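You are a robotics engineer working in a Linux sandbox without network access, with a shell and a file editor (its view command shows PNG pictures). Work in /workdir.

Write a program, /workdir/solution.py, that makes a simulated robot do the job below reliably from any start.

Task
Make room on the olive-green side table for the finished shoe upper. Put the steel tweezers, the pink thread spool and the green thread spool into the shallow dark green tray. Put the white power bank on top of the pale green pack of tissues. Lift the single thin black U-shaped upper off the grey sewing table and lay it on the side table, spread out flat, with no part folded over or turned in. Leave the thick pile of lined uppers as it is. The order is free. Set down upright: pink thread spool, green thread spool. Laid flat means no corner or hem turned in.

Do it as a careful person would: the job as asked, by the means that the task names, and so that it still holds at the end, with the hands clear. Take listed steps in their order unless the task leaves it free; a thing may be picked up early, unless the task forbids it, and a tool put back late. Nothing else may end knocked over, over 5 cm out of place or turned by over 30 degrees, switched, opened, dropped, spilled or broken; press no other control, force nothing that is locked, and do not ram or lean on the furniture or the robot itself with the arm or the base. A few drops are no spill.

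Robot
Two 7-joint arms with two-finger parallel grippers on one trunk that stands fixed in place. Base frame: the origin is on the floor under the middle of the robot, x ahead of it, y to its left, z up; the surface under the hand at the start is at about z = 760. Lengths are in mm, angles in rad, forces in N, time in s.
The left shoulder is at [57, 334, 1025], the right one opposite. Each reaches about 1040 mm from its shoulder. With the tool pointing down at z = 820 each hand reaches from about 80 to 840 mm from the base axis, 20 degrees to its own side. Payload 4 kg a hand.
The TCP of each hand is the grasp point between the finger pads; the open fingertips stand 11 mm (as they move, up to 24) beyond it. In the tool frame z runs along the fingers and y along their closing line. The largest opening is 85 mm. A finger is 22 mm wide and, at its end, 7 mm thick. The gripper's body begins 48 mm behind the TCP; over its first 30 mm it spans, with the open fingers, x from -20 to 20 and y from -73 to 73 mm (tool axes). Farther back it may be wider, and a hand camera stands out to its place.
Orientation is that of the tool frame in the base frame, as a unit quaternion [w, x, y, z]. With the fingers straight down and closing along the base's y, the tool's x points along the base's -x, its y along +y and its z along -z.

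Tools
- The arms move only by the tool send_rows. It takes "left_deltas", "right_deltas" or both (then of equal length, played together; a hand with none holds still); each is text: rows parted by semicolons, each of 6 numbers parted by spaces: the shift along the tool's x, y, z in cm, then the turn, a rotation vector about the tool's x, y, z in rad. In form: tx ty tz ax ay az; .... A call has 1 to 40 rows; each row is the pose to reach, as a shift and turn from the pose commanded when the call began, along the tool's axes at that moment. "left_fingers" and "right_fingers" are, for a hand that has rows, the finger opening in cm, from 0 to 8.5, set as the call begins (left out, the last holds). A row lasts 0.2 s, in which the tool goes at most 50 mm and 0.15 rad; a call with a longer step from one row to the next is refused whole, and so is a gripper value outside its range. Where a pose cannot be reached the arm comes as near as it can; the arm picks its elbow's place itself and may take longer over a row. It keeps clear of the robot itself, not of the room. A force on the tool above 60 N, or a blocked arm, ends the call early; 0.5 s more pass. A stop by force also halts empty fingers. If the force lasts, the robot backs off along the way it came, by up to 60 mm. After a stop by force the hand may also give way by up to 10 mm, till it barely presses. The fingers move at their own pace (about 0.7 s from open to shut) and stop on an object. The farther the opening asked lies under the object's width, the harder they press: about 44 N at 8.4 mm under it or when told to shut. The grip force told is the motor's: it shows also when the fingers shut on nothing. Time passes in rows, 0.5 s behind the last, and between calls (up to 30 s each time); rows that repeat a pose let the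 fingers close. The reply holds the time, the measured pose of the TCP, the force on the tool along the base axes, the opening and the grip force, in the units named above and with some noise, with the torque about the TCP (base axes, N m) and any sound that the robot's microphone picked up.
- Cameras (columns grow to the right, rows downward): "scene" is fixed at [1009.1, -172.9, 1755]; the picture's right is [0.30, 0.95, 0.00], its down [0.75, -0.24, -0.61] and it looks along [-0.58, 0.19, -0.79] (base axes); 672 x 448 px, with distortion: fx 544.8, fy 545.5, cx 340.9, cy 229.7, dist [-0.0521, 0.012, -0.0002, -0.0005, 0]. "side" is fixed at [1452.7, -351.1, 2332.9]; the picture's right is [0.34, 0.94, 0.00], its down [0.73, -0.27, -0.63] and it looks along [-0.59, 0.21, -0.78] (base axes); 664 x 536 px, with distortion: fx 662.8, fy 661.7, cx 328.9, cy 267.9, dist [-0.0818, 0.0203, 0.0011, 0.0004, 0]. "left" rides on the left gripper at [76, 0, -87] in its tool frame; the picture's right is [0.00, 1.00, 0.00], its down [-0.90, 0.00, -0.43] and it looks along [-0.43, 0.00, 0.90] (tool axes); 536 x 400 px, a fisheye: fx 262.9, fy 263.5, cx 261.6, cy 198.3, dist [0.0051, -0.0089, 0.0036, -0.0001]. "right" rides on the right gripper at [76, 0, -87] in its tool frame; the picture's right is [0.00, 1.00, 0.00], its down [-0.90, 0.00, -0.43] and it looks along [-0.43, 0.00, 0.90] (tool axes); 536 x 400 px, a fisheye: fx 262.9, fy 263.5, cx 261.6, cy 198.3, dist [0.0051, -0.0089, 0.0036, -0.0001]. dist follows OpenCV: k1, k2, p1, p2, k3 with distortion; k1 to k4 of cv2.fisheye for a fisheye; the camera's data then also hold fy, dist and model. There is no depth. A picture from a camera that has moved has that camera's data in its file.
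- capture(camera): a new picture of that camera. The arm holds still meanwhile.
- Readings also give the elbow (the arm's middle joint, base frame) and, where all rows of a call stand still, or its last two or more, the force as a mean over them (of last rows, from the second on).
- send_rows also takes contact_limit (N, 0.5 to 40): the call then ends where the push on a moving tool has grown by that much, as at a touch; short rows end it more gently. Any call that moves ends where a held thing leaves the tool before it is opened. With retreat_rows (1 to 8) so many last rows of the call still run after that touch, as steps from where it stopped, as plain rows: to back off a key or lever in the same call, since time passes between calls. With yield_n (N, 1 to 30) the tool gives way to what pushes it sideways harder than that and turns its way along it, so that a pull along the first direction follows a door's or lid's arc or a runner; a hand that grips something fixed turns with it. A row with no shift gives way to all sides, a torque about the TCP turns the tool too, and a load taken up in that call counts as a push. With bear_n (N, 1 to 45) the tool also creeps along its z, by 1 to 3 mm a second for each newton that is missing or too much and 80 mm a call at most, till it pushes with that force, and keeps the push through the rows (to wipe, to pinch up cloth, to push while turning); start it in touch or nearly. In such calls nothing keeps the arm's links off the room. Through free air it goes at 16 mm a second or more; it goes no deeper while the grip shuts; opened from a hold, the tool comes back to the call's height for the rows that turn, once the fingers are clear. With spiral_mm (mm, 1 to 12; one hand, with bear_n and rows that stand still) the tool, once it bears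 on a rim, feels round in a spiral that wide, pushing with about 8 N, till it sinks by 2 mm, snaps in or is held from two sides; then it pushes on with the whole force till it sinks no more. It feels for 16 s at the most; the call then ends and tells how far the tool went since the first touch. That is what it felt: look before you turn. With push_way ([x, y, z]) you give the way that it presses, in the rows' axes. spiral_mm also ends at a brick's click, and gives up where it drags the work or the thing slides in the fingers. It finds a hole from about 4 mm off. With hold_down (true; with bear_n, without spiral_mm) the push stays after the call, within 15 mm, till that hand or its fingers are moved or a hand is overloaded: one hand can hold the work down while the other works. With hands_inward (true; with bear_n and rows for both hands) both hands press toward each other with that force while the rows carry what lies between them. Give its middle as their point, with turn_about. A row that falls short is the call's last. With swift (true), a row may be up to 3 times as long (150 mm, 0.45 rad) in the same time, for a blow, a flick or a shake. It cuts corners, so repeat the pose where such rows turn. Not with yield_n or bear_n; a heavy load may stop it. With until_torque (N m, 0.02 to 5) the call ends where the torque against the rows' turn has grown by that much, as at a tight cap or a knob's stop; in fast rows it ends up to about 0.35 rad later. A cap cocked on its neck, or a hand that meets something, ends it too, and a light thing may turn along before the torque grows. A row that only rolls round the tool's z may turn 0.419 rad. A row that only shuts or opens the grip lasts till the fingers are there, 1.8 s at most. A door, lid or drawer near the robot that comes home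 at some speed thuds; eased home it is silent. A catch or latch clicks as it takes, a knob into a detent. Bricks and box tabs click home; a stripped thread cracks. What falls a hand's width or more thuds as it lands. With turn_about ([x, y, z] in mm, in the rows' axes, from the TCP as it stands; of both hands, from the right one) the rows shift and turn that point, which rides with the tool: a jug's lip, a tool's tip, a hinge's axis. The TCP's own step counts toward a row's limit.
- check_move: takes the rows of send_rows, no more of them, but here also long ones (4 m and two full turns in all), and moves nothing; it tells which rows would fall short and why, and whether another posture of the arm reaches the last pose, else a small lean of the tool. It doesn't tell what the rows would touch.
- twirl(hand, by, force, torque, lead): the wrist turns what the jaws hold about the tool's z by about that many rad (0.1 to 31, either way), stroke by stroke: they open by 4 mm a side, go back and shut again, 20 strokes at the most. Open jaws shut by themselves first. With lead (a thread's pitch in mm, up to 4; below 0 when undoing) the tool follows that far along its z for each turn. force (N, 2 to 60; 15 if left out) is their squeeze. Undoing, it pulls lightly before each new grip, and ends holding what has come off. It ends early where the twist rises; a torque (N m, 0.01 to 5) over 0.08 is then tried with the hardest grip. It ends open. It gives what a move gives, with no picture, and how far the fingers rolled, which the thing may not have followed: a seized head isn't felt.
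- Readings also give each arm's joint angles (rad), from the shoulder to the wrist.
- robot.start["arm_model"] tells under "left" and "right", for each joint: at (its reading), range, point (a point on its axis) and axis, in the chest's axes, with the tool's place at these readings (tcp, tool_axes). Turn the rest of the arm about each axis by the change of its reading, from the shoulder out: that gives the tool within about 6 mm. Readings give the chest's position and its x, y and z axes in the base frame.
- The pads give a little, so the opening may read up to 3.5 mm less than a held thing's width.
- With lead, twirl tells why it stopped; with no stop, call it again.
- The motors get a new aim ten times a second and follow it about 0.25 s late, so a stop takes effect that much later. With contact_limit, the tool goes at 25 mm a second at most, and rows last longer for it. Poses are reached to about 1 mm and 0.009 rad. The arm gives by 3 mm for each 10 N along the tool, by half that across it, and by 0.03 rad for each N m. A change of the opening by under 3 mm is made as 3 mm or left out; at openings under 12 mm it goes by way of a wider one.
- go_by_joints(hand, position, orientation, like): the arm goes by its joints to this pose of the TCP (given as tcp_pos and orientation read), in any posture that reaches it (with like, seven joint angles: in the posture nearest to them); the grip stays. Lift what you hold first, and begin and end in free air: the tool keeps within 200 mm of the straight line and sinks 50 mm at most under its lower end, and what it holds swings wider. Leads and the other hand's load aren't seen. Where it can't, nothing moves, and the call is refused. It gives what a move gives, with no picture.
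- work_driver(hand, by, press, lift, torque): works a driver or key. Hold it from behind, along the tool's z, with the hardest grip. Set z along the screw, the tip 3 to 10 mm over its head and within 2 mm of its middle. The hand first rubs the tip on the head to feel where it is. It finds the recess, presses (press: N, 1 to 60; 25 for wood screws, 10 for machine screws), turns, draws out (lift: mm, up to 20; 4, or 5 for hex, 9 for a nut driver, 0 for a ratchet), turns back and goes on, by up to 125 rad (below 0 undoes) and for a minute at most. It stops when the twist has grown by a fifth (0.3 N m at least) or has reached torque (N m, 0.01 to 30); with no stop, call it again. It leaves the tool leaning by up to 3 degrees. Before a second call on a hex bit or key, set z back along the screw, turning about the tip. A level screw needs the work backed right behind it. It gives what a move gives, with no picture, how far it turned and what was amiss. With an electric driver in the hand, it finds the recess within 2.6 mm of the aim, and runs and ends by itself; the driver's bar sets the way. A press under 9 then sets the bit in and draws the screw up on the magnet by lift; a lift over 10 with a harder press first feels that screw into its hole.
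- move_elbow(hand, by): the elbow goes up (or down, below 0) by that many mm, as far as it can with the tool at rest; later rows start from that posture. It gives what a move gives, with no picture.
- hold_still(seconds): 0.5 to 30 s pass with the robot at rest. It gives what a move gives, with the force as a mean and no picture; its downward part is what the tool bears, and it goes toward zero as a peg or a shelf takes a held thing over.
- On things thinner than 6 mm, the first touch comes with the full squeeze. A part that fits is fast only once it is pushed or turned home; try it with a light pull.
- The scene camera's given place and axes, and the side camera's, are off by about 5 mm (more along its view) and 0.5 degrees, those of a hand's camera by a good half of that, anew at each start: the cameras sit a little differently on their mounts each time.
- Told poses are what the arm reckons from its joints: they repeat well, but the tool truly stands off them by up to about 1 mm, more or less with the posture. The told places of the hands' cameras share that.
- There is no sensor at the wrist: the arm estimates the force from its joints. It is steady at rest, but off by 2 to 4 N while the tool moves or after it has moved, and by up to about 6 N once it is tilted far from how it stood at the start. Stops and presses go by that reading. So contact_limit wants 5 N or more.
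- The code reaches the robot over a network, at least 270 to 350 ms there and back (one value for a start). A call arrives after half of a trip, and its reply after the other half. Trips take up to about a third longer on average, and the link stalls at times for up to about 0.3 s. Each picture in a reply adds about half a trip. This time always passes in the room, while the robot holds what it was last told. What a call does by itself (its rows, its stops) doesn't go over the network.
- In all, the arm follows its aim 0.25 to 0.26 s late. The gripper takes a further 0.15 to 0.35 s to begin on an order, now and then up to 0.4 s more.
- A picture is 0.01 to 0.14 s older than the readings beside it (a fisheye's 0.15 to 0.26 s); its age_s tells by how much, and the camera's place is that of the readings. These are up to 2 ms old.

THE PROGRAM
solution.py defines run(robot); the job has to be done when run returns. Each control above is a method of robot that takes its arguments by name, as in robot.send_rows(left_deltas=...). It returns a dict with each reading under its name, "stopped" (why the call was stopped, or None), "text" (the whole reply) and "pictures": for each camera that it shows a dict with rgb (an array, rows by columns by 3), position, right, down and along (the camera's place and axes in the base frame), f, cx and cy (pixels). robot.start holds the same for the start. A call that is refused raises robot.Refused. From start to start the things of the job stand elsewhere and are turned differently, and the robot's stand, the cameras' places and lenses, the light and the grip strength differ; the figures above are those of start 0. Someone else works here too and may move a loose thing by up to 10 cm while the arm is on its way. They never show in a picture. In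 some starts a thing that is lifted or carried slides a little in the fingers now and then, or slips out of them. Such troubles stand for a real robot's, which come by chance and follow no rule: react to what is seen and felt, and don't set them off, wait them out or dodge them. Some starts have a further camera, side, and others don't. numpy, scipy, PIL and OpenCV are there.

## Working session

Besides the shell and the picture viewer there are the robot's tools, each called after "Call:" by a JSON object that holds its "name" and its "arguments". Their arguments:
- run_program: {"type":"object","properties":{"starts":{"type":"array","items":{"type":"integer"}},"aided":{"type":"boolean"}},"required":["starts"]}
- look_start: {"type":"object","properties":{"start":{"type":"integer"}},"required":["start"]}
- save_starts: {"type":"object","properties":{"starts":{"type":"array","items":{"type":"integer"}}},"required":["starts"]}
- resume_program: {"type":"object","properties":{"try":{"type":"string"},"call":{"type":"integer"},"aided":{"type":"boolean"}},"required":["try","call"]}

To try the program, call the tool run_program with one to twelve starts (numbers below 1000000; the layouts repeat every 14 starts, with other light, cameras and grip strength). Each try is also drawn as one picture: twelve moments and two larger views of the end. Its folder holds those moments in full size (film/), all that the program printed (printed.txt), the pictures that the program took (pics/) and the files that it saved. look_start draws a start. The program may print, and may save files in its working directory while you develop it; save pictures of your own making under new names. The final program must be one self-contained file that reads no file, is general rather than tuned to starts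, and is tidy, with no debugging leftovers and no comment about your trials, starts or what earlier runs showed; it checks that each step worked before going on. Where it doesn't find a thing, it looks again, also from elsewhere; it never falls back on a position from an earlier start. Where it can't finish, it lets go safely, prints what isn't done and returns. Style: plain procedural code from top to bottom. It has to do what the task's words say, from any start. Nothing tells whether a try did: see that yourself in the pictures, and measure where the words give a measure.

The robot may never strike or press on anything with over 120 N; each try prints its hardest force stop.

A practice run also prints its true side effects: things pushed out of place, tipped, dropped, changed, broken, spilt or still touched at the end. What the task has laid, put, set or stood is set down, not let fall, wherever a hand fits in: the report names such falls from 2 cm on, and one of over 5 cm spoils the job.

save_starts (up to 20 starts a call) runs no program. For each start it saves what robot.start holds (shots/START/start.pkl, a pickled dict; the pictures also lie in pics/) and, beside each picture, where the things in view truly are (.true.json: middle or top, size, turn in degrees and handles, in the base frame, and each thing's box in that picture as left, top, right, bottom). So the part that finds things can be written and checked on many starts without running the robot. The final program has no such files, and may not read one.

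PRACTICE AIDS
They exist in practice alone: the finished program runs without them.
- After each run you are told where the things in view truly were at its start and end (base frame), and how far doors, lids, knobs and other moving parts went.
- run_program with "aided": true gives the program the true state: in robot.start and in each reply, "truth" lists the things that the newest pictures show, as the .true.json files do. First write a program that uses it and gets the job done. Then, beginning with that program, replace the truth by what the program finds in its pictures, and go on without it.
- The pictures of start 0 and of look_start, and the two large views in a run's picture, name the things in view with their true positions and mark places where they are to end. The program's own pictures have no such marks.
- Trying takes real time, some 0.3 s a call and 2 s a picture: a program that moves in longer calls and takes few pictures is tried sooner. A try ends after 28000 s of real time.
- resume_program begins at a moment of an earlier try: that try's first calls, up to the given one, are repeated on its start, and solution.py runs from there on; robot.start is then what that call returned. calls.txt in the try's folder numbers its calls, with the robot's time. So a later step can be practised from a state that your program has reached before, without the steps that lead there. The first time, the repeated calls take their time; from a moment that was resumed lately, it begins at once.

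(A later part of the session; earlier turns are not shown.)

View /workdir/dev/sheet0.png

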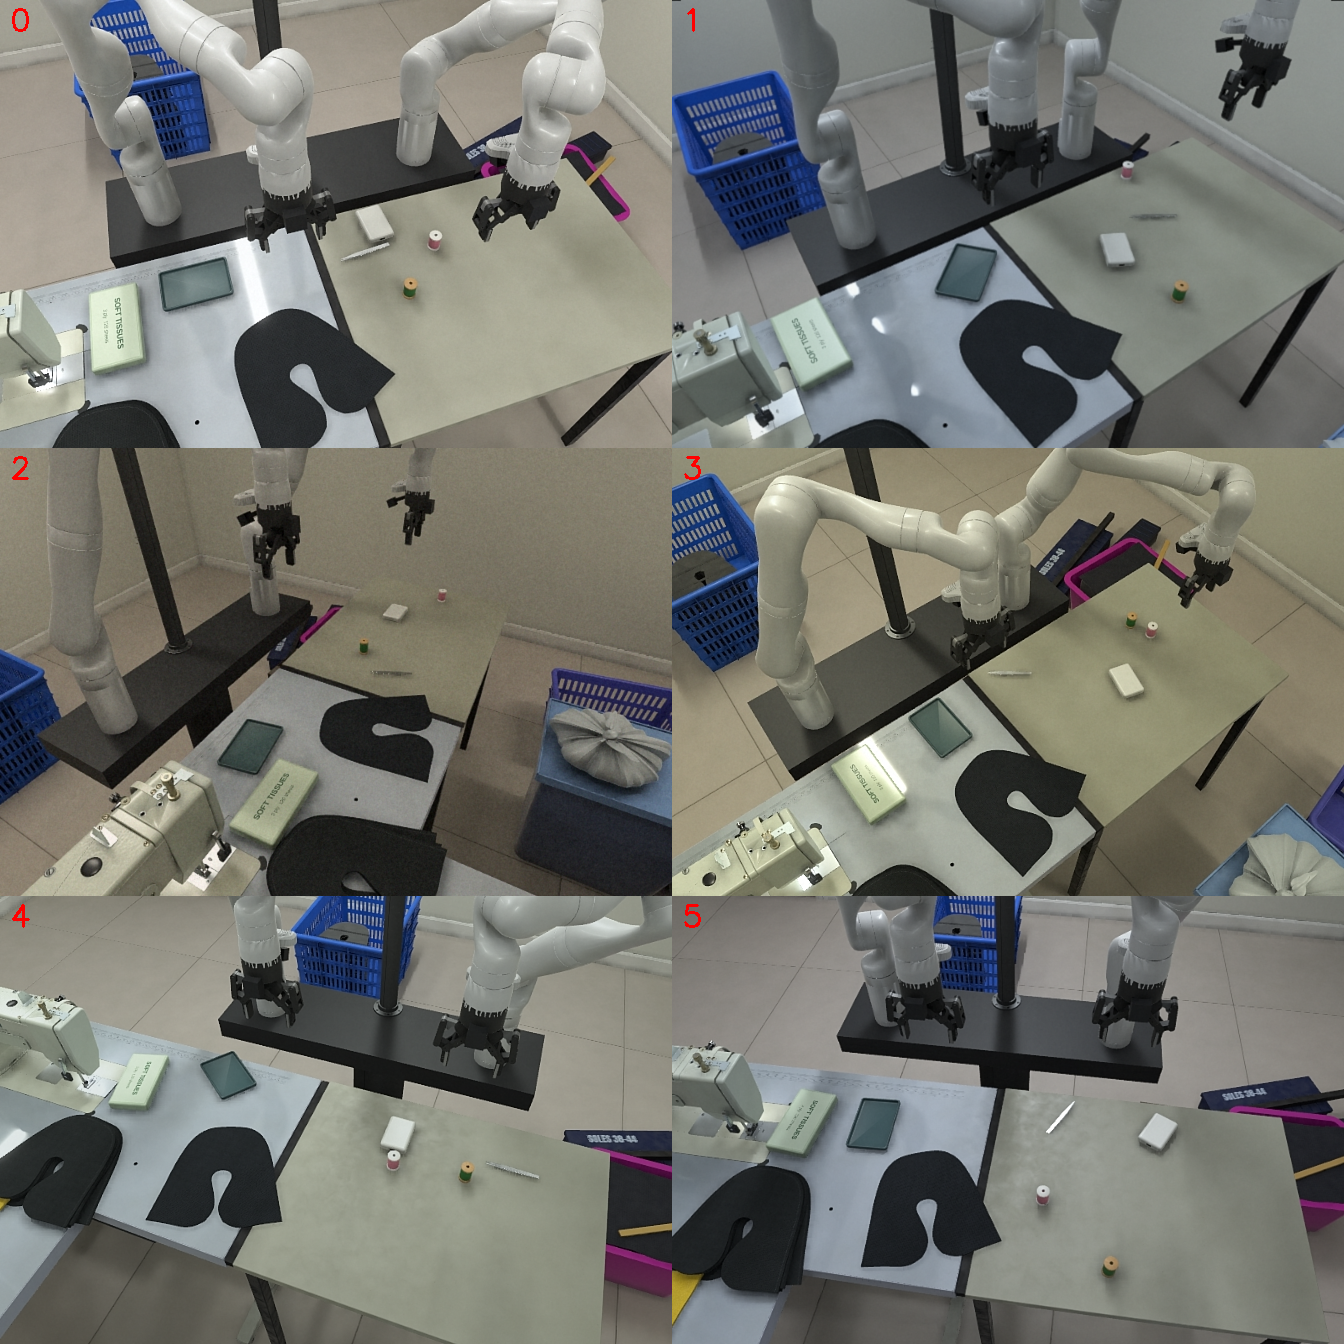

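View /workdir/dev/sheet1.png

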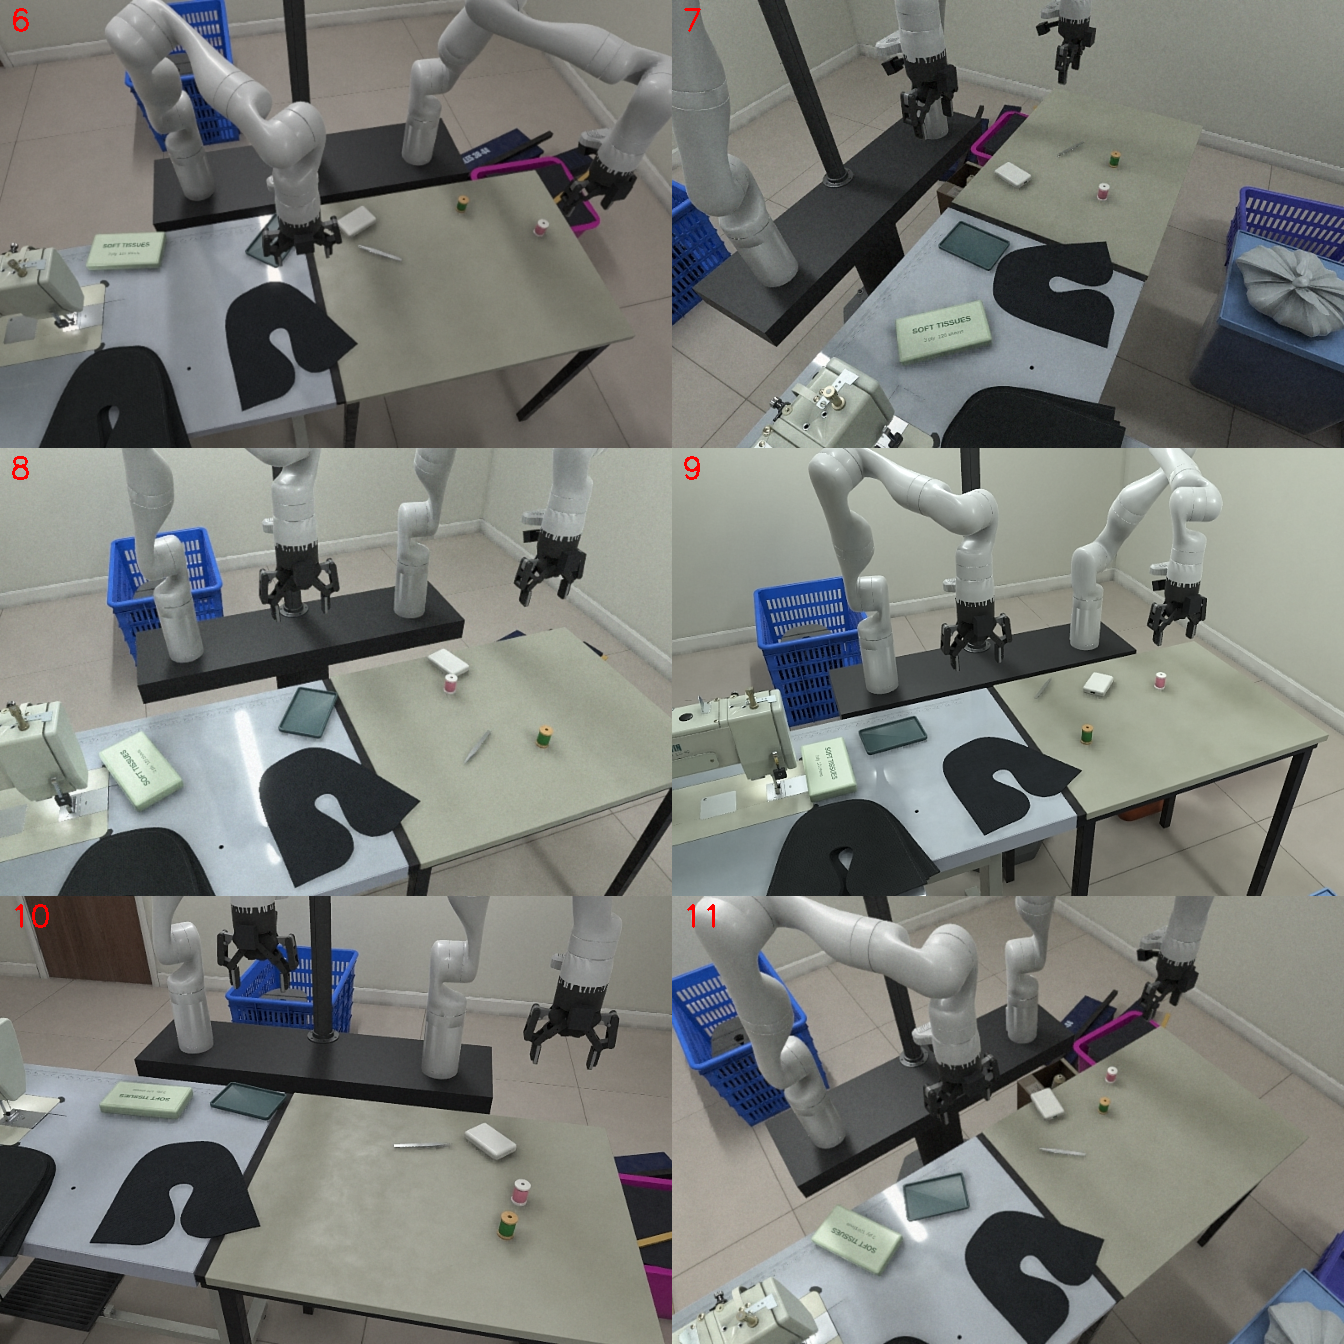

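View /workdir/dev/sheet2.png

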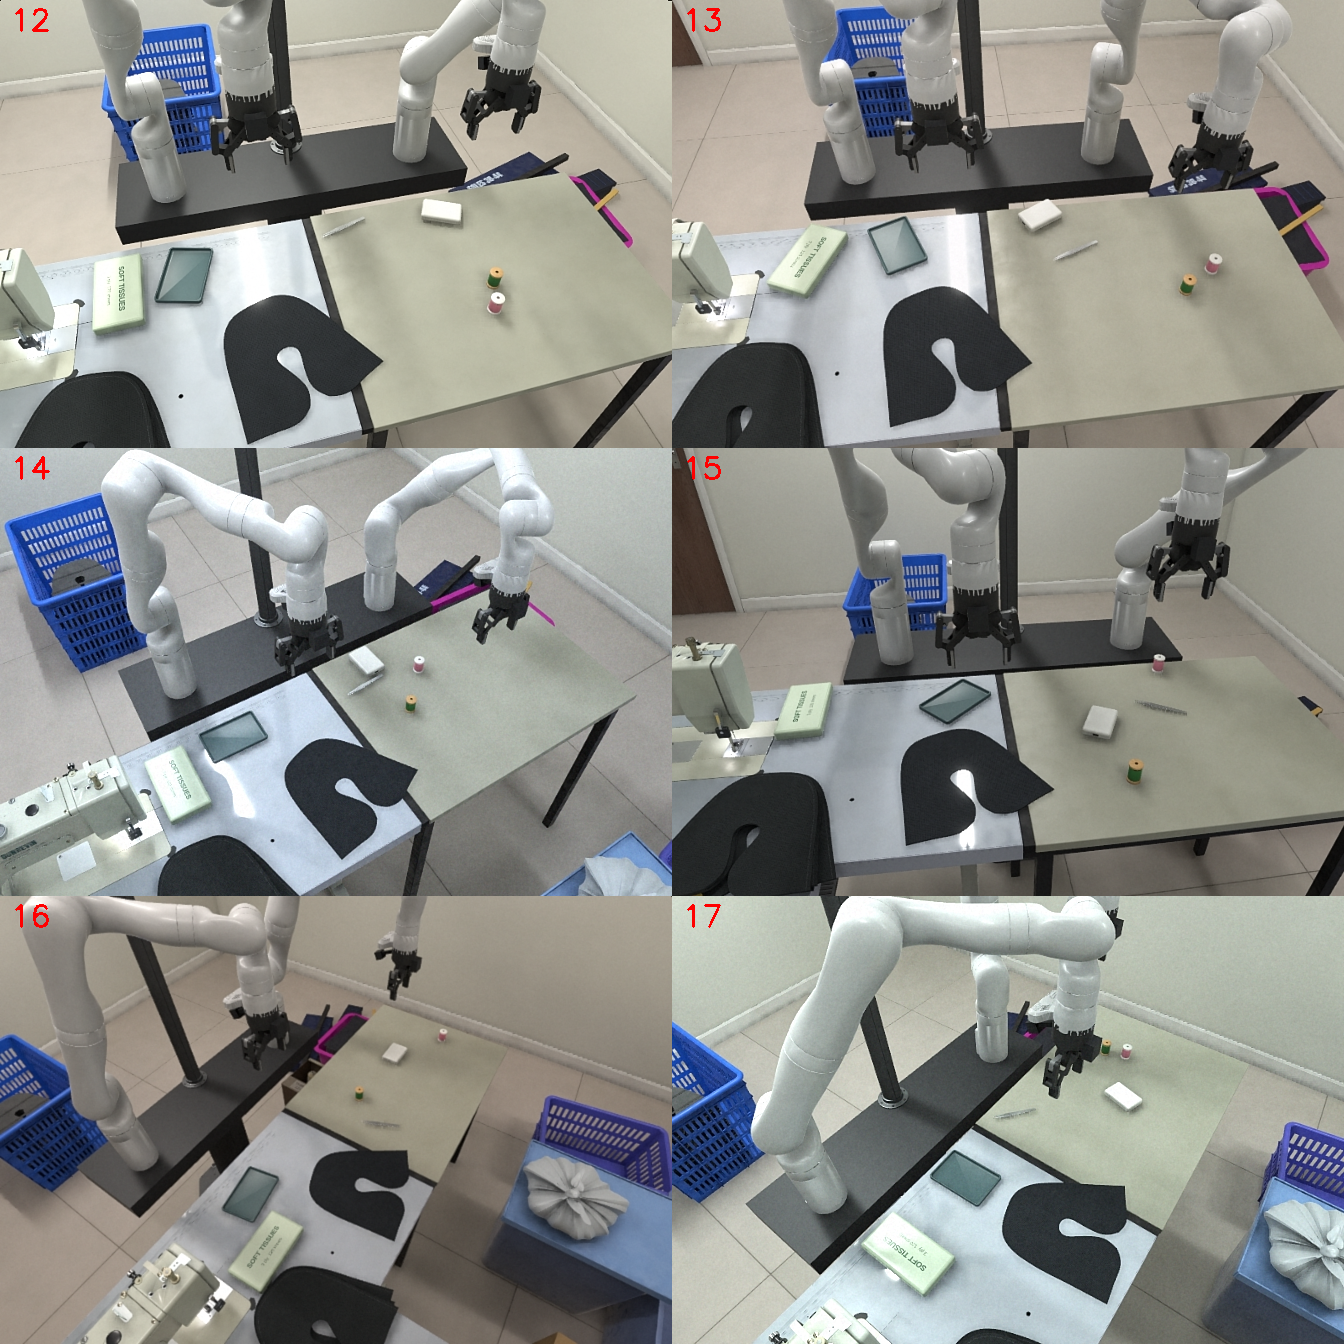

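```bash
cd /workdir; cat > dev/util.py <<'E'
import pickle,cv2,json,numpy as np
def load(s): return pickle.load(open(f'/workdir/shots/{s}/start.pkl','rb'))
def project(p,P):
    d=np.asarray(P,float)-np.asarray(p['position'])
    x=d@np.asarray(p['right']);y=d@np.asarray(p['down']);z=d@np.asarray(p['along'])
    k=p['dist']
    if p['model']=='fisheye':
        r=np.hypot(x,y)+1e-9;t=np.arctan2(r,z);t2=t*t
        td=t*(1+t2*(k[0]+t2*(k[1]+t2*(k[2]+t2*k[3]))))
        a=x/r*td;b=y/r*td
    else:
        z=np.maximum(z,1e-3);a0=x/z;b0=y/z;r2=a0*a0+b0*b0
        g=1+r2*(k[0]+r2*(k[1]+r2*k[4]))
        a=a0*g+2*k[2]*a0*b0+k[3]*(r2+2*a0*a0);b=b0*g+k[2]*(r2+2*b0*b0)+2*k[3]*a0*b0
    return np.stack([p['f']*a+p['cx'],p['fy']*b+p['cy']],-1)
def ortho(p,x0,x1,y0,y1,z,res):
    X,Y=np.meshgrid(np.arange(x0,x1,res),np.arange(y0,y1,res),indexing='ij')
    uv=project(p,np.stack([X,Y,np.full_like(X,z,dtype=float)],-1)).astype(np.float32)
    return cv2.remap(p['rgb'],uv[...,0],uv[...,1],cv2.INTER_CUBIC)
def loadpic(path):
    p=json.load(open(path.replace('.png','.json')));p['rgb']=cv2.imread(path)[:,:,::-1].copy();return p
E
python3 -c "
import sys;sys.path.insert(0,'dev')
from util import *
st=load(0)
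ims=[ortho(st['pictures'][c],100,900,-900,900,760,1.5) for c in ['side','right']]
cv2.imwrite('dev/o.png',np.vstack(ims)[:,:,::-1])
ims=[]
for s in [1,2,4,5,9,13]:
    st=load(s); ims.append(np.hstack([st['pictures'][c]['rgb'] for c in ['right','left']]))
cv2.imwrite('dev/h.png',np.vstack(ims[:3])[:,:,::-1])
print([ 'side' in load(s)['pictures'] for s in range(20)])
print([ (load(s)['pictures']['left']['f'],load(s)['pictures']['scene']['f']) for s in range(20)])
"
```

```text
[True, True, True, True, True, True, True, True, True, True, True, True, True, True, True, True, True, True, True, True]
[(262.9, 544.8), (262.9, 521.3), (262.9, 412.4), (262.9, 578.4), (262.9, 521.1), (262.9, 513.0), (262.9, 485.6), (262.9, 425.5), (262.9, 520.6), (262.9, 578.4), (262.9, 564.3), (262.9, 463.0), (262.9, 530.1), (262.9, 521.3), (262.9, 578.4), (262.9, 501.2), (262.9, 380.5), (262.9, 427.7), (262.9, 529.4), (262.9, 505.2)]
```

View /workdir/dev/o.png

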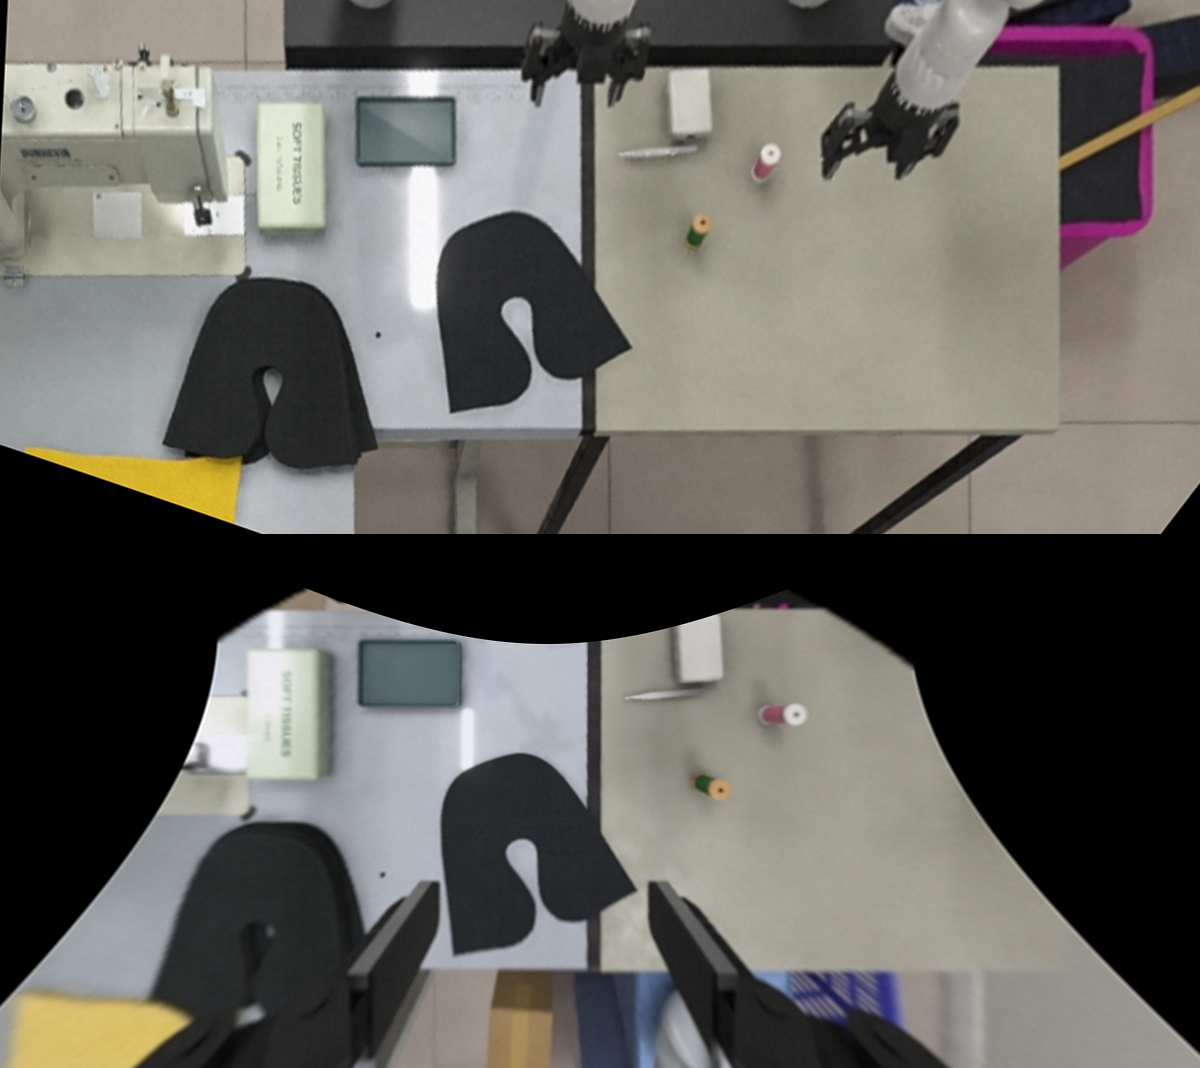

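View /workdir/dev/h.png

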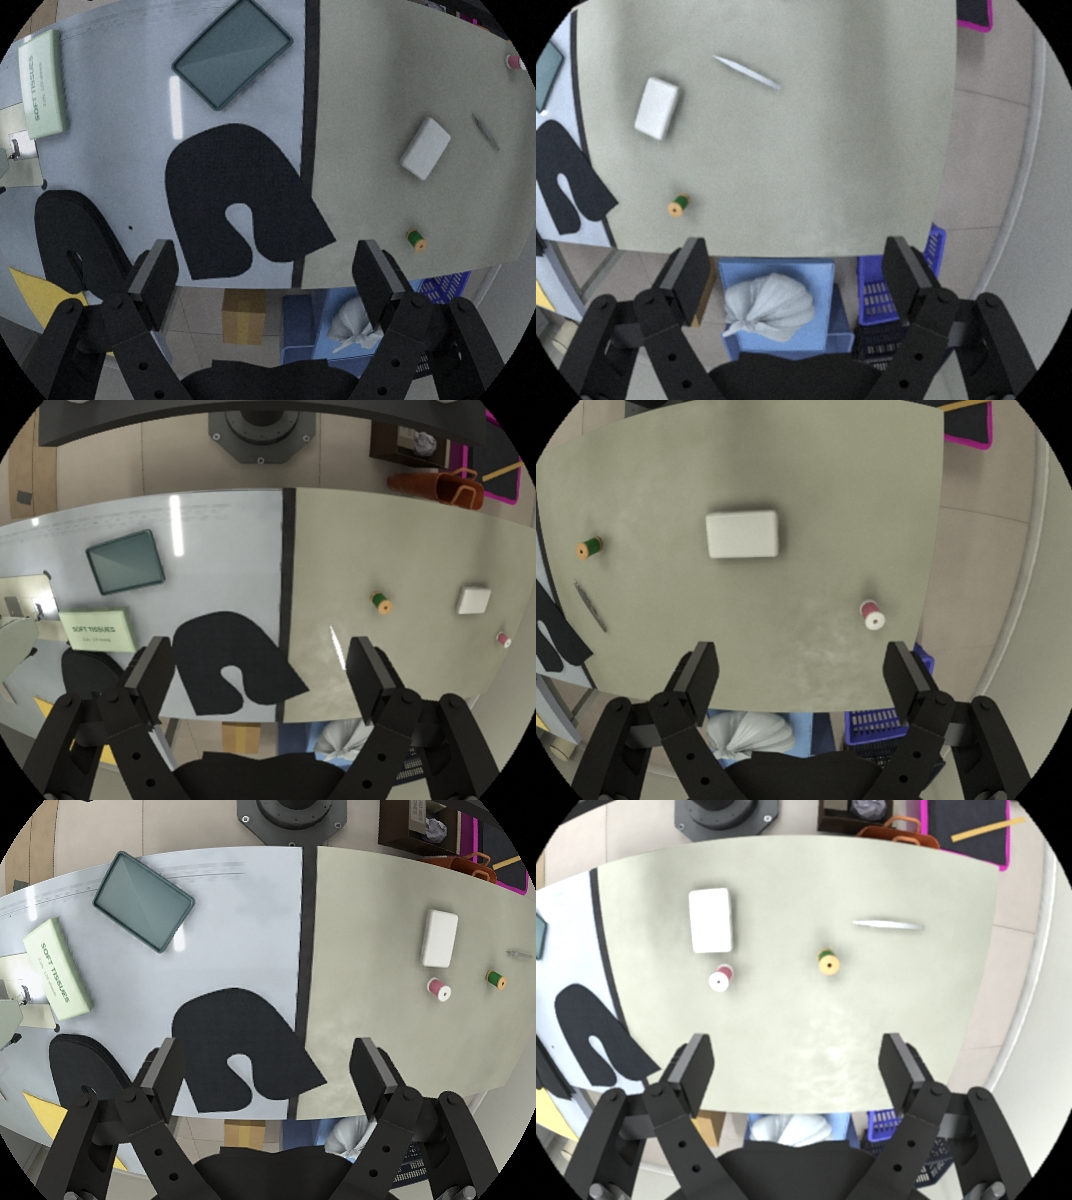

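```bash
cd /workdir; cat > dev/lib0.py <<'E'
import numpy as np, cv2, time
from scipy.spatial.transform import Rotation as Rot
HANDS=("left","right")
now={}
def note(reply):
    now.update({k:v for k,v in reply.items() if k!='pictures'})
    return reply
def pose(hand):
    w,x,y,z=now[hand+"_orientation"]
    return np.array(now[hand+"_tcp_pos"],float),Rot.from_quat([x,y,z,w]).as_matrix()
def down(yaw,lean=(0,0)):
    c,s=np.cos(yaw),np.sin(yaw)
    R=np.array([[c,s,0],[s,-c,0],[0,0,-1.]])
    return Rot.from_rotvec([lean[1],-lean[0],0]).as_matrix()@R
def shoulder(hand): return np.array([57.,334 if hand=='left' else -334])
def yaw_of(hand):
    p,R=pose(hand)
    d=p[:2]-shoulder(hand)
    guess=np.arctan2(d[1],d[0])+(-1 if hand=='left' else 1)*now[hand+"_joint angles"][6]
    y=np.arctan2(R[1,0]+R[0,1],R[0,0]-R[1,1])
    return y+2*np.pi*np.round((guess-y)/(2*np.pi))
def state(hand):
    p,R=pose(hand)
    z=R[:,2]; h=np.hypot(z[0],z[1]); a=np.arctan2(h,-z[2])
    return np.r_[p,yaw_of(hand),z[:2]/max(h,1e-9)*a]
def rows_text(hand,states):
    p,R=pose(hand); out=[]; last=np.zeros(3)
    for s in states:
        t=R.T@(s[:3]-p)/10
        v=Rot.from_matrix(R.T@down(s[3],s[4:6])).as_rotvec()
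        out.append(" ".join("%.4f"%a for a in np.r_[t,v]))
    return "; ".join(out)
def move(robot,goals,step=35,turn=0.13,fingers=None,tail=0,**kw):
    """goals: hand -> list of waypoints (x,y,z,yaw[,leanx,leany])"""
    paths={}
    for h,w in goals.items():
        w=[np.r_[np.array(a,float),0,0][:6] for a in w]
        paths[h]=np.array([state(h)]+w)
    cost=np.max([np.maximum(np.linalg.norm(np.diff(p[:,:3],axis=0),axis=1)/step,np.linalg.norm(np.diff(p[:,3:],axis=0),axis=1)/turn) for p in paths.values()],axis=0)
    ts=np.concatenate([i+np.arange(1,n+1)/n for i,n in enumerate(np.maximum(np.ceil(cost),1).astype(int))])
    ts=np.r_[ts,[ts[-1]]*tail]
    rows={h:np.array([np.interp(ts,np.arange(len(p)),p[:,k]) for k in range(6)]).T for h,p in paths.items()}
    for i in range(0,len(ts),40):
        args={h+"_deltas":rows_text(h,r[i:i+40]) for h,r in rows.items()}
        if fingers is not None: args.update({h+"_fingers":fingers/10 for h in rows})
        r=note(robot.send_rows(**args,**kw))
        if r["stopped"]: break
    return r
def still(robot,hands,n=1,fingers=None,**kw):
    args={h+"_deltas":"; ".join(["0 0 0 0 0 0"]*n) for h in hands}
    if fingers is not None: args.update({h+"_fingers":fingers/10 for h in hands})
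    return note(robot.send_rows(**args,**kw))
def show(tag,r,hands=HANDS):
    print(tag,'t',r.get('time'),'stop',r.get('stopped'),list(r.get('pictures',{})))
    for h in hands: print('   ',h,np.round(state(h),2),'F',now[h+'_contact_force'],'w',now[h+'_width'],now[h+'_finger_force'],'q',now[h+'_joint angles'])
def thing(r,name):
    return [t for t in (r['truth']['things'] if isinstance(r['truth'],dict) else r['truth']) if t['name']==name]
E
cat > dev/e1.py <<'E'
def run(robot):
    note(robot.start)
    print(robot.start['truth'])
    show('start',robot.start)
    u=thing(robot.start,'shoe upper')[0]
    c=np.array(u['centre'][:2])
    t0=time.time()
    r=move(robot,{'left':[(450,350,1000,0)],'right':[(400,-350,1050,0)]}); show('park',r); print(r['text'], time.time()-t0)
    k=robot.check_move(left_deltas=rows_text('left',[np.array([500,-400,800,-0.8,0,0])])); print(k)
    r=note(robot.capture(camera='left')); print(r['text'])
    g=c+[-110,-10]
    r=move(robot,{'left':[(g[0],g[1],900,0)]},fingers=40); show('over',r,['left'])
    r=note(robot.capture(camera='left'))
    r=move(robot,{'left':[(g[0],g[1],800,0)]}); show('over',r,['left'])
    r=move(robot,{'left':[(g[0],g[1],765,0)]},step=4,contact_limit=6); show('touch',r,['left']); print(r['text'])
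    r=still(robot,['left'],5,bear_n=8); show('bear',r,['left']);print(r['text'])
    r=still(robot,['left'],8,fingers=0,bear_n=8); show('pinch',r,['left']);print(r['text'])
    r=note(robot.capture(camera='left'))
    r=note(robot.capture(camera='scene')); print(thing(r,'shoe upper'))
    for z in (830,920,1100):
        r=move(robot,{'left':[(g[0],g[1],z,0)]},step=15); show('lift',r,['left'])
        r=note(robot.capture(camera='scene')); print(thing(r,'shoe upper'))
    r=note(robot.capture(camera='left'))
    r=note(robot.capture(camera='right'))
    r=note(robot.capture(camera='side'))
E
cat dev/lib0.py dev/e1.py > solution.py
```

```text
(no output)
```

Call:
{"name": "run_program", "arguments": {"starts": [0], "aided": true}}

```text
start 0: the program ran to its end; ended at 37 s after 20 calls; force stops 0; side effects: upper is still touched; picture: runs/002_start0/film.png
truly, at the start (base frame, mm): tweezers middle [340.0, 95.0, 764.0], turned -85.0 degrees; bobbin tray middle [310.0, -280.0, 765.0], turned -90.0 degrees; thread spool middle [370.0, 250.0, 781.0], turned -90.0 degrees; thread spool middle [470.0, 150.0, 781.0], turned -90.0 degrees; power bank middle [274.0, 141.0, 770.0], turned -87.0 degrees; pack of tissues middle [370.0, -450.0, 772.0], turned -90.0 degrees; shoe upper middle [574.0, -116.0, 762.0], its own corners [[463.0, -53.0, 762.0], [459.0, -208.0, 762.0], [727.0, -216.0, 762.0], [631.0, 57.0, 762.0]], 100% lying open; side table top [470.0, 400.0, 760.0], turned -90.0 degrees
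truly, at the end (base frame, mm): tweezers middle [340.0, 95.0, 764.0], turned -85.0 degrees; bobbin tray middle [310.0, -280.0, 765.0], turned -90.0 degrees; thread spool middle [370.0, 250.0, 781.0], turned -90.0 degrees; thread spool middle [470.0, 150.0, 781.0], turned -90.0 degrees; power bank middle [274.0, 141.0, 770.0], turned -87.0 degrees; pack of tissues middle [370.0, -450.0, 772.0], turned -90.0 degrees; shoe upper middle [512.0, -129.0, 990.0], its own corners [[448.0, -89.0, 1050.0], [433.0, -159.0, 1035.0], [550.0, -187.0, 855.0], [486.0, -48.0, 882.0]], 44% lying open; side table top [470.0, 400.0, 760.0], turned -90.0 degrees; foot pressure screw middle [448.0, -587.0, 1019.0], turned to 135.0 degrees (shut 0.0, open 270.0); take-up lever middle [391.0, -597.0, 969.0], turned to 0.0 degrees (shut 0.0, open 45.0); pre-tension nut middle [363.0, -625.0, 980.0], turned to 135.0 degrees (shut 0.0, open 270.0); foot lifter middle [489.0, -570.0, 862.0], turned to -0.0 degrees (shut 0.0, open 80.0); slide plate middle [430.0, -548.0, 760.0], slid to -0.0 (shut 0.0, open 45.0); presser foot middle [439.0, -588.0, 784.0], slid to -0.0 (shut 0.0, open 13.0); lined upper middle [676.0, -486.0, 771.0], its own corners [[550.0, -413.0, 771.0], [555.0, -557.0, 771.0], [778.0, -637.0, 770.0], [796.0, -348.0, 771.0]], 100% lying open; lined upper middle [673.0, -484.0, 767.0], its own corners [[552.0, -404.0, 767.0], [548.0, -547.0, 767.0], [766.0, -641.0, 764.0], [801.0, -353.0, 767.0]], 100% lying open
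truly, parts that move: foot pressure screw turns from 0 (shut) to 270 (open) degrees: 135 at the start, 135 to 135 on the way, 135 at the end; pre-tension nut turns from 0 (shut) to 270 (open) degrees: 135 at the start, 135 to 135 on the way, 135 at the end; foot lifter turns from 0 (shut) to 80 (open) degrees: -0 at the start, -0 to -0 on the way, -0 at the end; slide plate slides from 0 (shut) to 45 (open) mm: -0 at the start, -0 to -0 on the way, -0 at the end; presser foot slides from 0 (shut) to 13 (open) mm: -0 at the start, -0 to -0 on the way, -0 at the end; take-up lever turns from 0 (shut) to 45 (open) degrees: 0 at the start, 0 to 0 on the way, 0 at the end
 [-1.18, 0.6, 7.95]
left_ft_torque: [-0.11, -0.14, -0.02]
left_width: 4.5
left_finger_force: 13.8
left_joint angles: [0.625, 1.016, -0.48, 1.173, 0.469, 1.052, -1.136]
left_elbow: [352.1, 125.8, 1249.0]
right_tcp_pos: [399.6, -349.9, 1050.0]
right_orientation: [-0.001, 1.0, 0.001, 0.0]
right_contact_force: [-1.1, -0.9, -1.1]
right_mean force: [-1.11, -0.84, -1.12]
right_ft_torque: [0.18, -0.22, -0.14]
right_width: 85.0
right_finger_force: 0.1
right_joint angles: [0.033, 0.086, 0.106, 1.758, -0.01, 1.299, 0.079]
right_elbow: [97.0, -333.9, 1444.0]
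left joints allow a turn about the tool's z of: [4.538, -2.793]
chest position: [-0.0, -0.0, 1024.5]
chest axes: [[1.0, 0.0, 0.0001], [0.0, 1.0, 0.0], [-0.0001, 0.0, 1.0]]
[{'name': 'shoe upper', 'centre': [560.0, -128.0, 762.0], 'corners': [[604.0, 57.0, 762.0], [604.0, 57.0, 762.0], [450.0, -200.0, 762.0], [696.0, -263.0, 762.0]], 'top_z': 777.0, 'own_corners': [[459.0, -77.0, 762.0], [441.0, -184.0, 762.0], [696.0, -263.0, 762.0], [604.0, 57.0, 762.0]], 'lies_open': 1.0}]
lift t 27.6 stop None []
    left [ 4.634e+02 -1.250e+02  8.248e+02 -0.000e+00 -1.000e-02  0.000e+00] F [-0.6, 0.3, -0.5] w 4.5 13.3 q [0.62, 0.97, -0.492, 1.14, 0.44, 1.134, -1.11]
[{'name': 'shoe upper', 'centre': [555.0, -129.0, 771.0], 'corners': [[686.0, -264.0, 762.0], [602.0, 51.0, 762.0], [437.0, -106.0, 797.0], [473.0, -215.0, 762.0]], 'top_z': 813.0, 'own_corners': [[457.0, -84.0, 771.0], [439.0, -171.0, 766.0], [686.0, -264.0, 762.0], [602.0, 51.0, 762.0]], 'lies_open': 1.0}]
lift t 31.2 stop None []
    left [ 4.638e+02 -1.254e+02  9.182e+02  1.000e-02 -0.000e+00  1.000e-02] F [-0.1, 0.0, -0.3] w 4.5 13.7 q [0.637, 0.874, -0.497, 1.007, 0.387, 1.349, -1.072]
[{'name': 'shoe upper', 'centre': [536.0, -130.0, 824.0], 'corners': [[564.0, 16.0, 762.0], [472.0, -54.0, 848.0], [460.0, -206.0, 839.0], [649.0, -241.0, 762.0]], 'top_z': 907.0, 'own_corners': [[453.0, -89.0, 863.0], [436.0, -157.0, 849.0], [649.0, -241.0, 762.0], [564.0, 16.0, 762.0]], 'lies_open': 0.8}]
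lift t 35.2 stop None []
    left [ 463.6 -125.1 1100.    -0.     0.    -0. ] F [0.3, 0.1, -0.5] w 4.5 13.7 q [0.747, 0.853, -0.487, 0.419, 0.382, 1.902, -0.948]
[{'name': 'shoe upper', 'centre': [513.0, -129.0, 990.0], 'corners': [[605.0, -99.0, 930.0], [466.0, -52.0, 1018.0], [435.0, -178.0, 1033.0], [503.0, -227.0, 994.0]], 'top_z': 1089.0, 'own_corners': [[449.0, -89.0, 1050.0], [432.0, -159.0, 1035.0], [552.0, -183.0, 855.0], [489.0, -49.0, 881.0]], 'lies_open': 0.44}]
```

```bash
cd /workdir; ls runs/002_start0 runs/002_start0/pics runs/002_start0/film; cat runs/002_start0/calls.txt | cut -c1-200; head -c 7000 runs/002_start0/printed.txt
```

```text
runs/002_start0:
calls.txt
film
film.png
pics
printed.txt
solution.py

runs/002_start0/film:
00_0s.png
01_6s.png
02_11s.png
03_11s.png
04_18s.png
05_25s.png
06_26s.png
07_28s.png
08_32s.png
09_32s.png
10_36s.png
11_37s.png

runs/002_start0/pics:
000_left.json
000_left.png
000_right.json
000_right.png
000_scene.json
000_scene.png
000_side.json
000_side.png
004_left.json
004_left.png
007_left.json
007_left.png
014_left.json
014_left.png
015_scene.json
015_scene.png
017_scene.json
017_scene.png
019_scene.json
019_scene.png
021_scene.json
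021_scene.png
022_left.json
022_left.png
023_right.json
023_right.png
024_side.json
024_side.png
1 5.8 s send_rows
2 6.1 s check_move
3 6.5 s capture
4 11.1 s send_rows
5 11.4 s capture
6 13.8 s send_rows
7 15.9 s send_rows
8 17.8 s send_rows
9 25.0 s send_rows
10 25.4 s capture
11 25.9 s capture
12 27.6 s send_rows
13 27.9 s capture
14 31.2 s send_rows
15 31.6 s capture
16 35.2 s send_rows
17 35.5 s capture
18 36.0 s capture
19 36.5 s capture
20 37.0 s capture
[{'name': 'tweezers', 'centre': [340.0, 95.0, 764.0], 'size': [120.0, 9.0, 8.0], 'yaw': -85.0, 'tilt': 0, 'foot_top_z': [760.0, 767.0]}, {'name': 'bobbin tray', 'centre': [310.0, -280.0, 765.0], 'size': [150.0, 100.0, 11.0], 'yaw': -90.0, 'tilt': 0, 'foot_top_z': [760.0, 771.0]}, {'name': 'thread spool', 'centre': [370.0, 250.0, 781.0], 'size': [28.0, 28.0, 43.0], 'yaw': -90.0, 'tilt': 0, 'foot_top_z': [760.0, 803.0]}, {'name': 'thread spool', 'centre': [470.0, 150.0, 781.0], 'size': [28.0, 28.0, 43.0], 'yaw': -90.0, 'tilt': 0, 'foot_top_z': [760.0, 803.0]}, {'name': 'power bank', 'centre': [274.0, 141.0, 770.0], 'size': [62.0, 95.0, 20.0], 'yaw': -87.0, 'tilt': 0, 'foot_top_z': [760.0, 780.0]}, {'name': 'pack of tissues', 'centre': [370.0, -450.0, 772.0], 'size': [100.0, 185.0, 24.0], 'yaw': -90.0, 'tilt': 0, 'foot_top_z': [760.0, 784.0]}, {'name': 'shoe upper', 'centre': [574.0, -116.0, 762.0], 'corners': [[727.0, -216.0, 762.0], [631.0, 57.0, 762.0], [430.0, -99.0, 762.0], [490.0, -229.0, 762.0]], 'top_z': 762.0, 'own_corners': [[463.0, -53.0, 762.0], [459.0, -208.0, 762.0], [727.0, -216.0, 762.0], [631.0, 57.0, 762.0]], 'lies_open': 1.0}, {'name': 'side table', 'top': [470.0, 400.0, 760.0], 'size': [540.0, 480.0], 'yaw': -90.0}]
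start t 0.0 stop None ['scene', 'right', 'left', 'side']
    left [ 528.    293.2  1000.1    -3.14    0.      0.  ] F [0.0, 0.0, 0.0] w 85.0 0.0 q [-0.597, 0.764, -1.312, 1.449, 0.737, 1.482, 2.438]
    right [ 452.8   -80.6  1025.1     3.14    0.      0.  ] F [0.0, 0.0, 0.0] w 85.0 0.1 q [0.25, 0.438, -0.485, 1.419, 0.206, 1.333, 2.398]
park t 5.8 stop None []
    left [ 4.4980e+02  3.4980e+02  1.0001e+03  1.0000e-02  0.0000e+00 -0.0000e+00] F [-0.4, 0.0, -0.8] w 85.0 0.1 q [-0.51, 0.298, -0.59, 1.717, 0.175, 1.18, -0.133]
    right [ 399.3 -350.2 1049.8    0.     0.     0. ] F [-0.9, -0.4, -1.1] w 85.0 0.0 q [0.033, 0.086, 0.106, 1.758, -0.012, 1.299, 0.077]
time: 5.8
left_tcp_pos: [449.8, 349.8, 1000.1]
left_orientation: [0.002, 1.0, 0.003, 0.0]
left_contact_force: [-0.4, 0.0, -0.8]
left_ft_torque: [0.23, -0.08, -0.08]
left_width: 85.0
left_finger_force: 0.1
left_joint angles: [-0.51, 0.298, -0.59, 1.717, 0.175, 1.18, -0.133]
left_elbow: [161.9, 394.2, 1428.0]
right_tcp_pos: [399.3, -350.2, 1049.8]
right_orientation: [-0.001, 1.0, 0.0, 0.0]
right_contact_force: [-0.9, -0.4, -1.1]
right_ft_torque: [0.11, -0.15, -0.11]
right_width: 85.0
right_finger_force: 0.0
right_joint angles: [0.033, 0.086, 0.106, 1.758, -0.012, 1.299, 0.077]
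right_elbow: [97.0, -333.9, 1444.0]
left joints allow a turn about the tool's z of: [4.189, -3.142]
right joints allow a turn about the tool's z of: [3.142, -2.967]
chest position: [0.1, -0.0, 1024.5]
chest axes: [[1.0, 0.0, 0.0], [0.0, 1.0, 0.0], [0.0, 0.0, 1.0]] 4.110706090927124
{'stopped': None, 'text': 'left hand would fall short: row 1 (row 1: joint 4 at its end (1 is at the shoulder); short by 147.0 mm and 0.157 rad; no clear posture reaches the last pose from here)', 'left hand would fall short': 'row 1 (row 1: joint 4 at its end (1 is at the shoulder); short by 147.0 mm and 0.157 rad; no clear posture reaches the last pose from here)', 'truth': [{'name': 'tweezers', 'centre': [340.0, 95.0, 764.0], 'size': [120.0, 9.0, 8.0], 'yaw': -85.0, 'tilt': 0, 'foot_top_z': [760.0, 767.0]}, {'name': 'bobbin tray', 'centre': [310.0, -280.0, 765.0], 'size': [150.0, 100.0, 11.0], 'yaw': -90.0, 'tilt': 0, 'foot_top_z': [760.0, 771.0]}, {'name': 'thread spool', 'centre': [370.0, 250.0, 781.0], 'size': [28.0, 28.0, 43.0], 'yaw': -90.0, 'tilt': 0, 'foot_top_z': [760.0, 803.0]}, {'name': 'thread spool', 'centre': [470.0, 150.0, 781.0], 'size': [28.0, 28.0, 43.0], 'yaw': -90.0, 'tilt': 0, 'foot_top_z': [760.0, 803.0]}, {'name': 'power bank', 'centre': [274.0, 141.0, 770.0], 'size': [62.0, 95.0, 20.0], 'yaw': -87.0, 'tilt': 0, 'foot_top_z': [760.0, 780.0]}, {'name': 'pack of tissues', 'centre': [370.0, -450.0, 772.0], 'size': [100.0, 185.0, 24.0], 'yaw': -90.0, 'tilt': 0, 'foot_top_z': [760.0, 784.0]}, {'name': 'shoe upper', 'centre': [574.0, -116.0, 762.0], 'corners': [[727.0, -216.0, 762.0], [631.0, 57.0, 762.0], [430.0, -99.0, 762.0], [490.0, -229.0, 762.0]], 'top_z': 762.0, 'own_corners': [[463.0, -53.0, 762.0], [459.0, -208.0, 762.0], [727.0, -216.0, 762.0], [631.0, 57.0, 762.0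]], 'lies_open': 1.0}, {'name': 'side table', 'top': [470.0, 400.0, 760.0], 'size': [540.0, 480.0], 'yaw': -90.0}, {'name': 'foot pressure screw', 'centre': [448.0, -587.0, 1019.0], 'handles': [[448.0, -587.0, 1029.0]], 'moves': 'turns', 'axis': [0.0, 0.0, -1.0], 'pivot': [448.0, -587.0, 997.0], 'now': 135.0, 'shut_open': [0.0, 270.0]}, {'name': 'pre-tension nut', 'centre': [363.0, -625.0, 980.0], 'handles': [[363.0, -625.0, 980.0]], 'moves': 'turns', 'axis': [1.0, 0.0, 0.0], 'pivot': [385.0, -625.0, 980.0], 'now': 135.0, 'shut_open': [0.0, 270.0]}, {'name': 'foot lifter', 'centre': [489.0, -570.0, 862.0], 'handles': [[491.0, -570.0, 850.0]], 'moves': 'turns', 'axis': [0.0, -1.0, 0.0], 'pivot': [484.0, -570.0, 895.0], 'now': -0.0, 'shut_open': [0.0, 80.0]}, {'name': 'slide plate', 'centre': [430.0, -548.0, 760.0], 'handles': [[430.0, -545.0, 761.0]], 'moves': 'slides', 'axis': [0.0, 1.0, 0.0], 'now': -0.0, 'shut_open': [0.0, 45.0]}, {'name': 'presser foot', 'centre': [439.0, -588.0, 784.0], 'moves': 'slides', 'axis': [0.0, 0.0, 1.0], 'now': -0.0, 'shut_open': [0.0, 13.0]}, {'name': 'lined upper', 'centre': [676.0, -486.0, 771.0], 'corners': [[796.0, -348.0, 771.0], [564.0, -401.0, 771.0], [555.0, -557.0, 771.0], [778.0, -637.0, 770.0]], 'top_z': 778.0, 'own_corners': [[550.0, -413.0, 771.0], [555.0, -557.0, 771.0], [778.0, -637.0, 770.0], [796.0, -348.0, 771.0]], 'lies_open': 1.0}, {'name': 'lined upper', 'centre': [673.0, -484.0, 767.0], 'corners': [[801.0, -353.0, 767.0], [552.0, -404.0, 767.0], [548.0, -547.0, 767.0], [766.0, -641.0, 764.0]], 'top_z': 772.0, 'own_corners': [[552.0, -404.0, 767.0], [548.0, -547.0, 767.0], [766.0, -641.0, 764.0], [801.0, -353.0, 767.0]], 'lies_open': 1.0}, {'name': 'lined upper', 'centre': [674.0, -472.0, 762.0], 'corners': [[790.0, -613.0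, 762.0], [780.0, -323.0, 761.0], [542.0, -412.0, 762.0], [560.0, -554.0, 762.0]], 'top_z': 763.0, 'own_corners': [[555.0, -398.0, 762.0], [546.0, -541.0, 762.0], [790.0, -613.0, 762.0], [780.0, -323.0, 761.0]], 'lies_open': 1.0}], 'pictures': {}}
taken
over t 11.1 stop None []
    left [ 462.8 -126.1  898.3   -0.     0.     0. ] F [-0.9, 0.4, -0.3] w 40.2 0.1 q [0.623, 0.894, -0.524, 1.049, 0.417, 1.297, -1.087]
over t 13.8 stop None []
    left [ 463.5 -125.8  800.4   -0.     0.     0. ] F [-0.3, -0.4, 0.2] w 40.2 0.1 q [0.632, 0.998, -0.471, 1.159, 0.447, 1.084, -1.119]
touch t 15.9 stop stopped in row 7 (left hand): the force on the tool changed by as much as was asked; the commanded pose now lies on the row's line, as far along as the tool got []
    left [ 463.3 -126.4  786.2   -0.     0.     0. ] F [-0.9, -0.3, 1.4] w 40.2 0.5 q [0.627, 1.021, -0.482, 1.166, 0.471, 1.061, 
```

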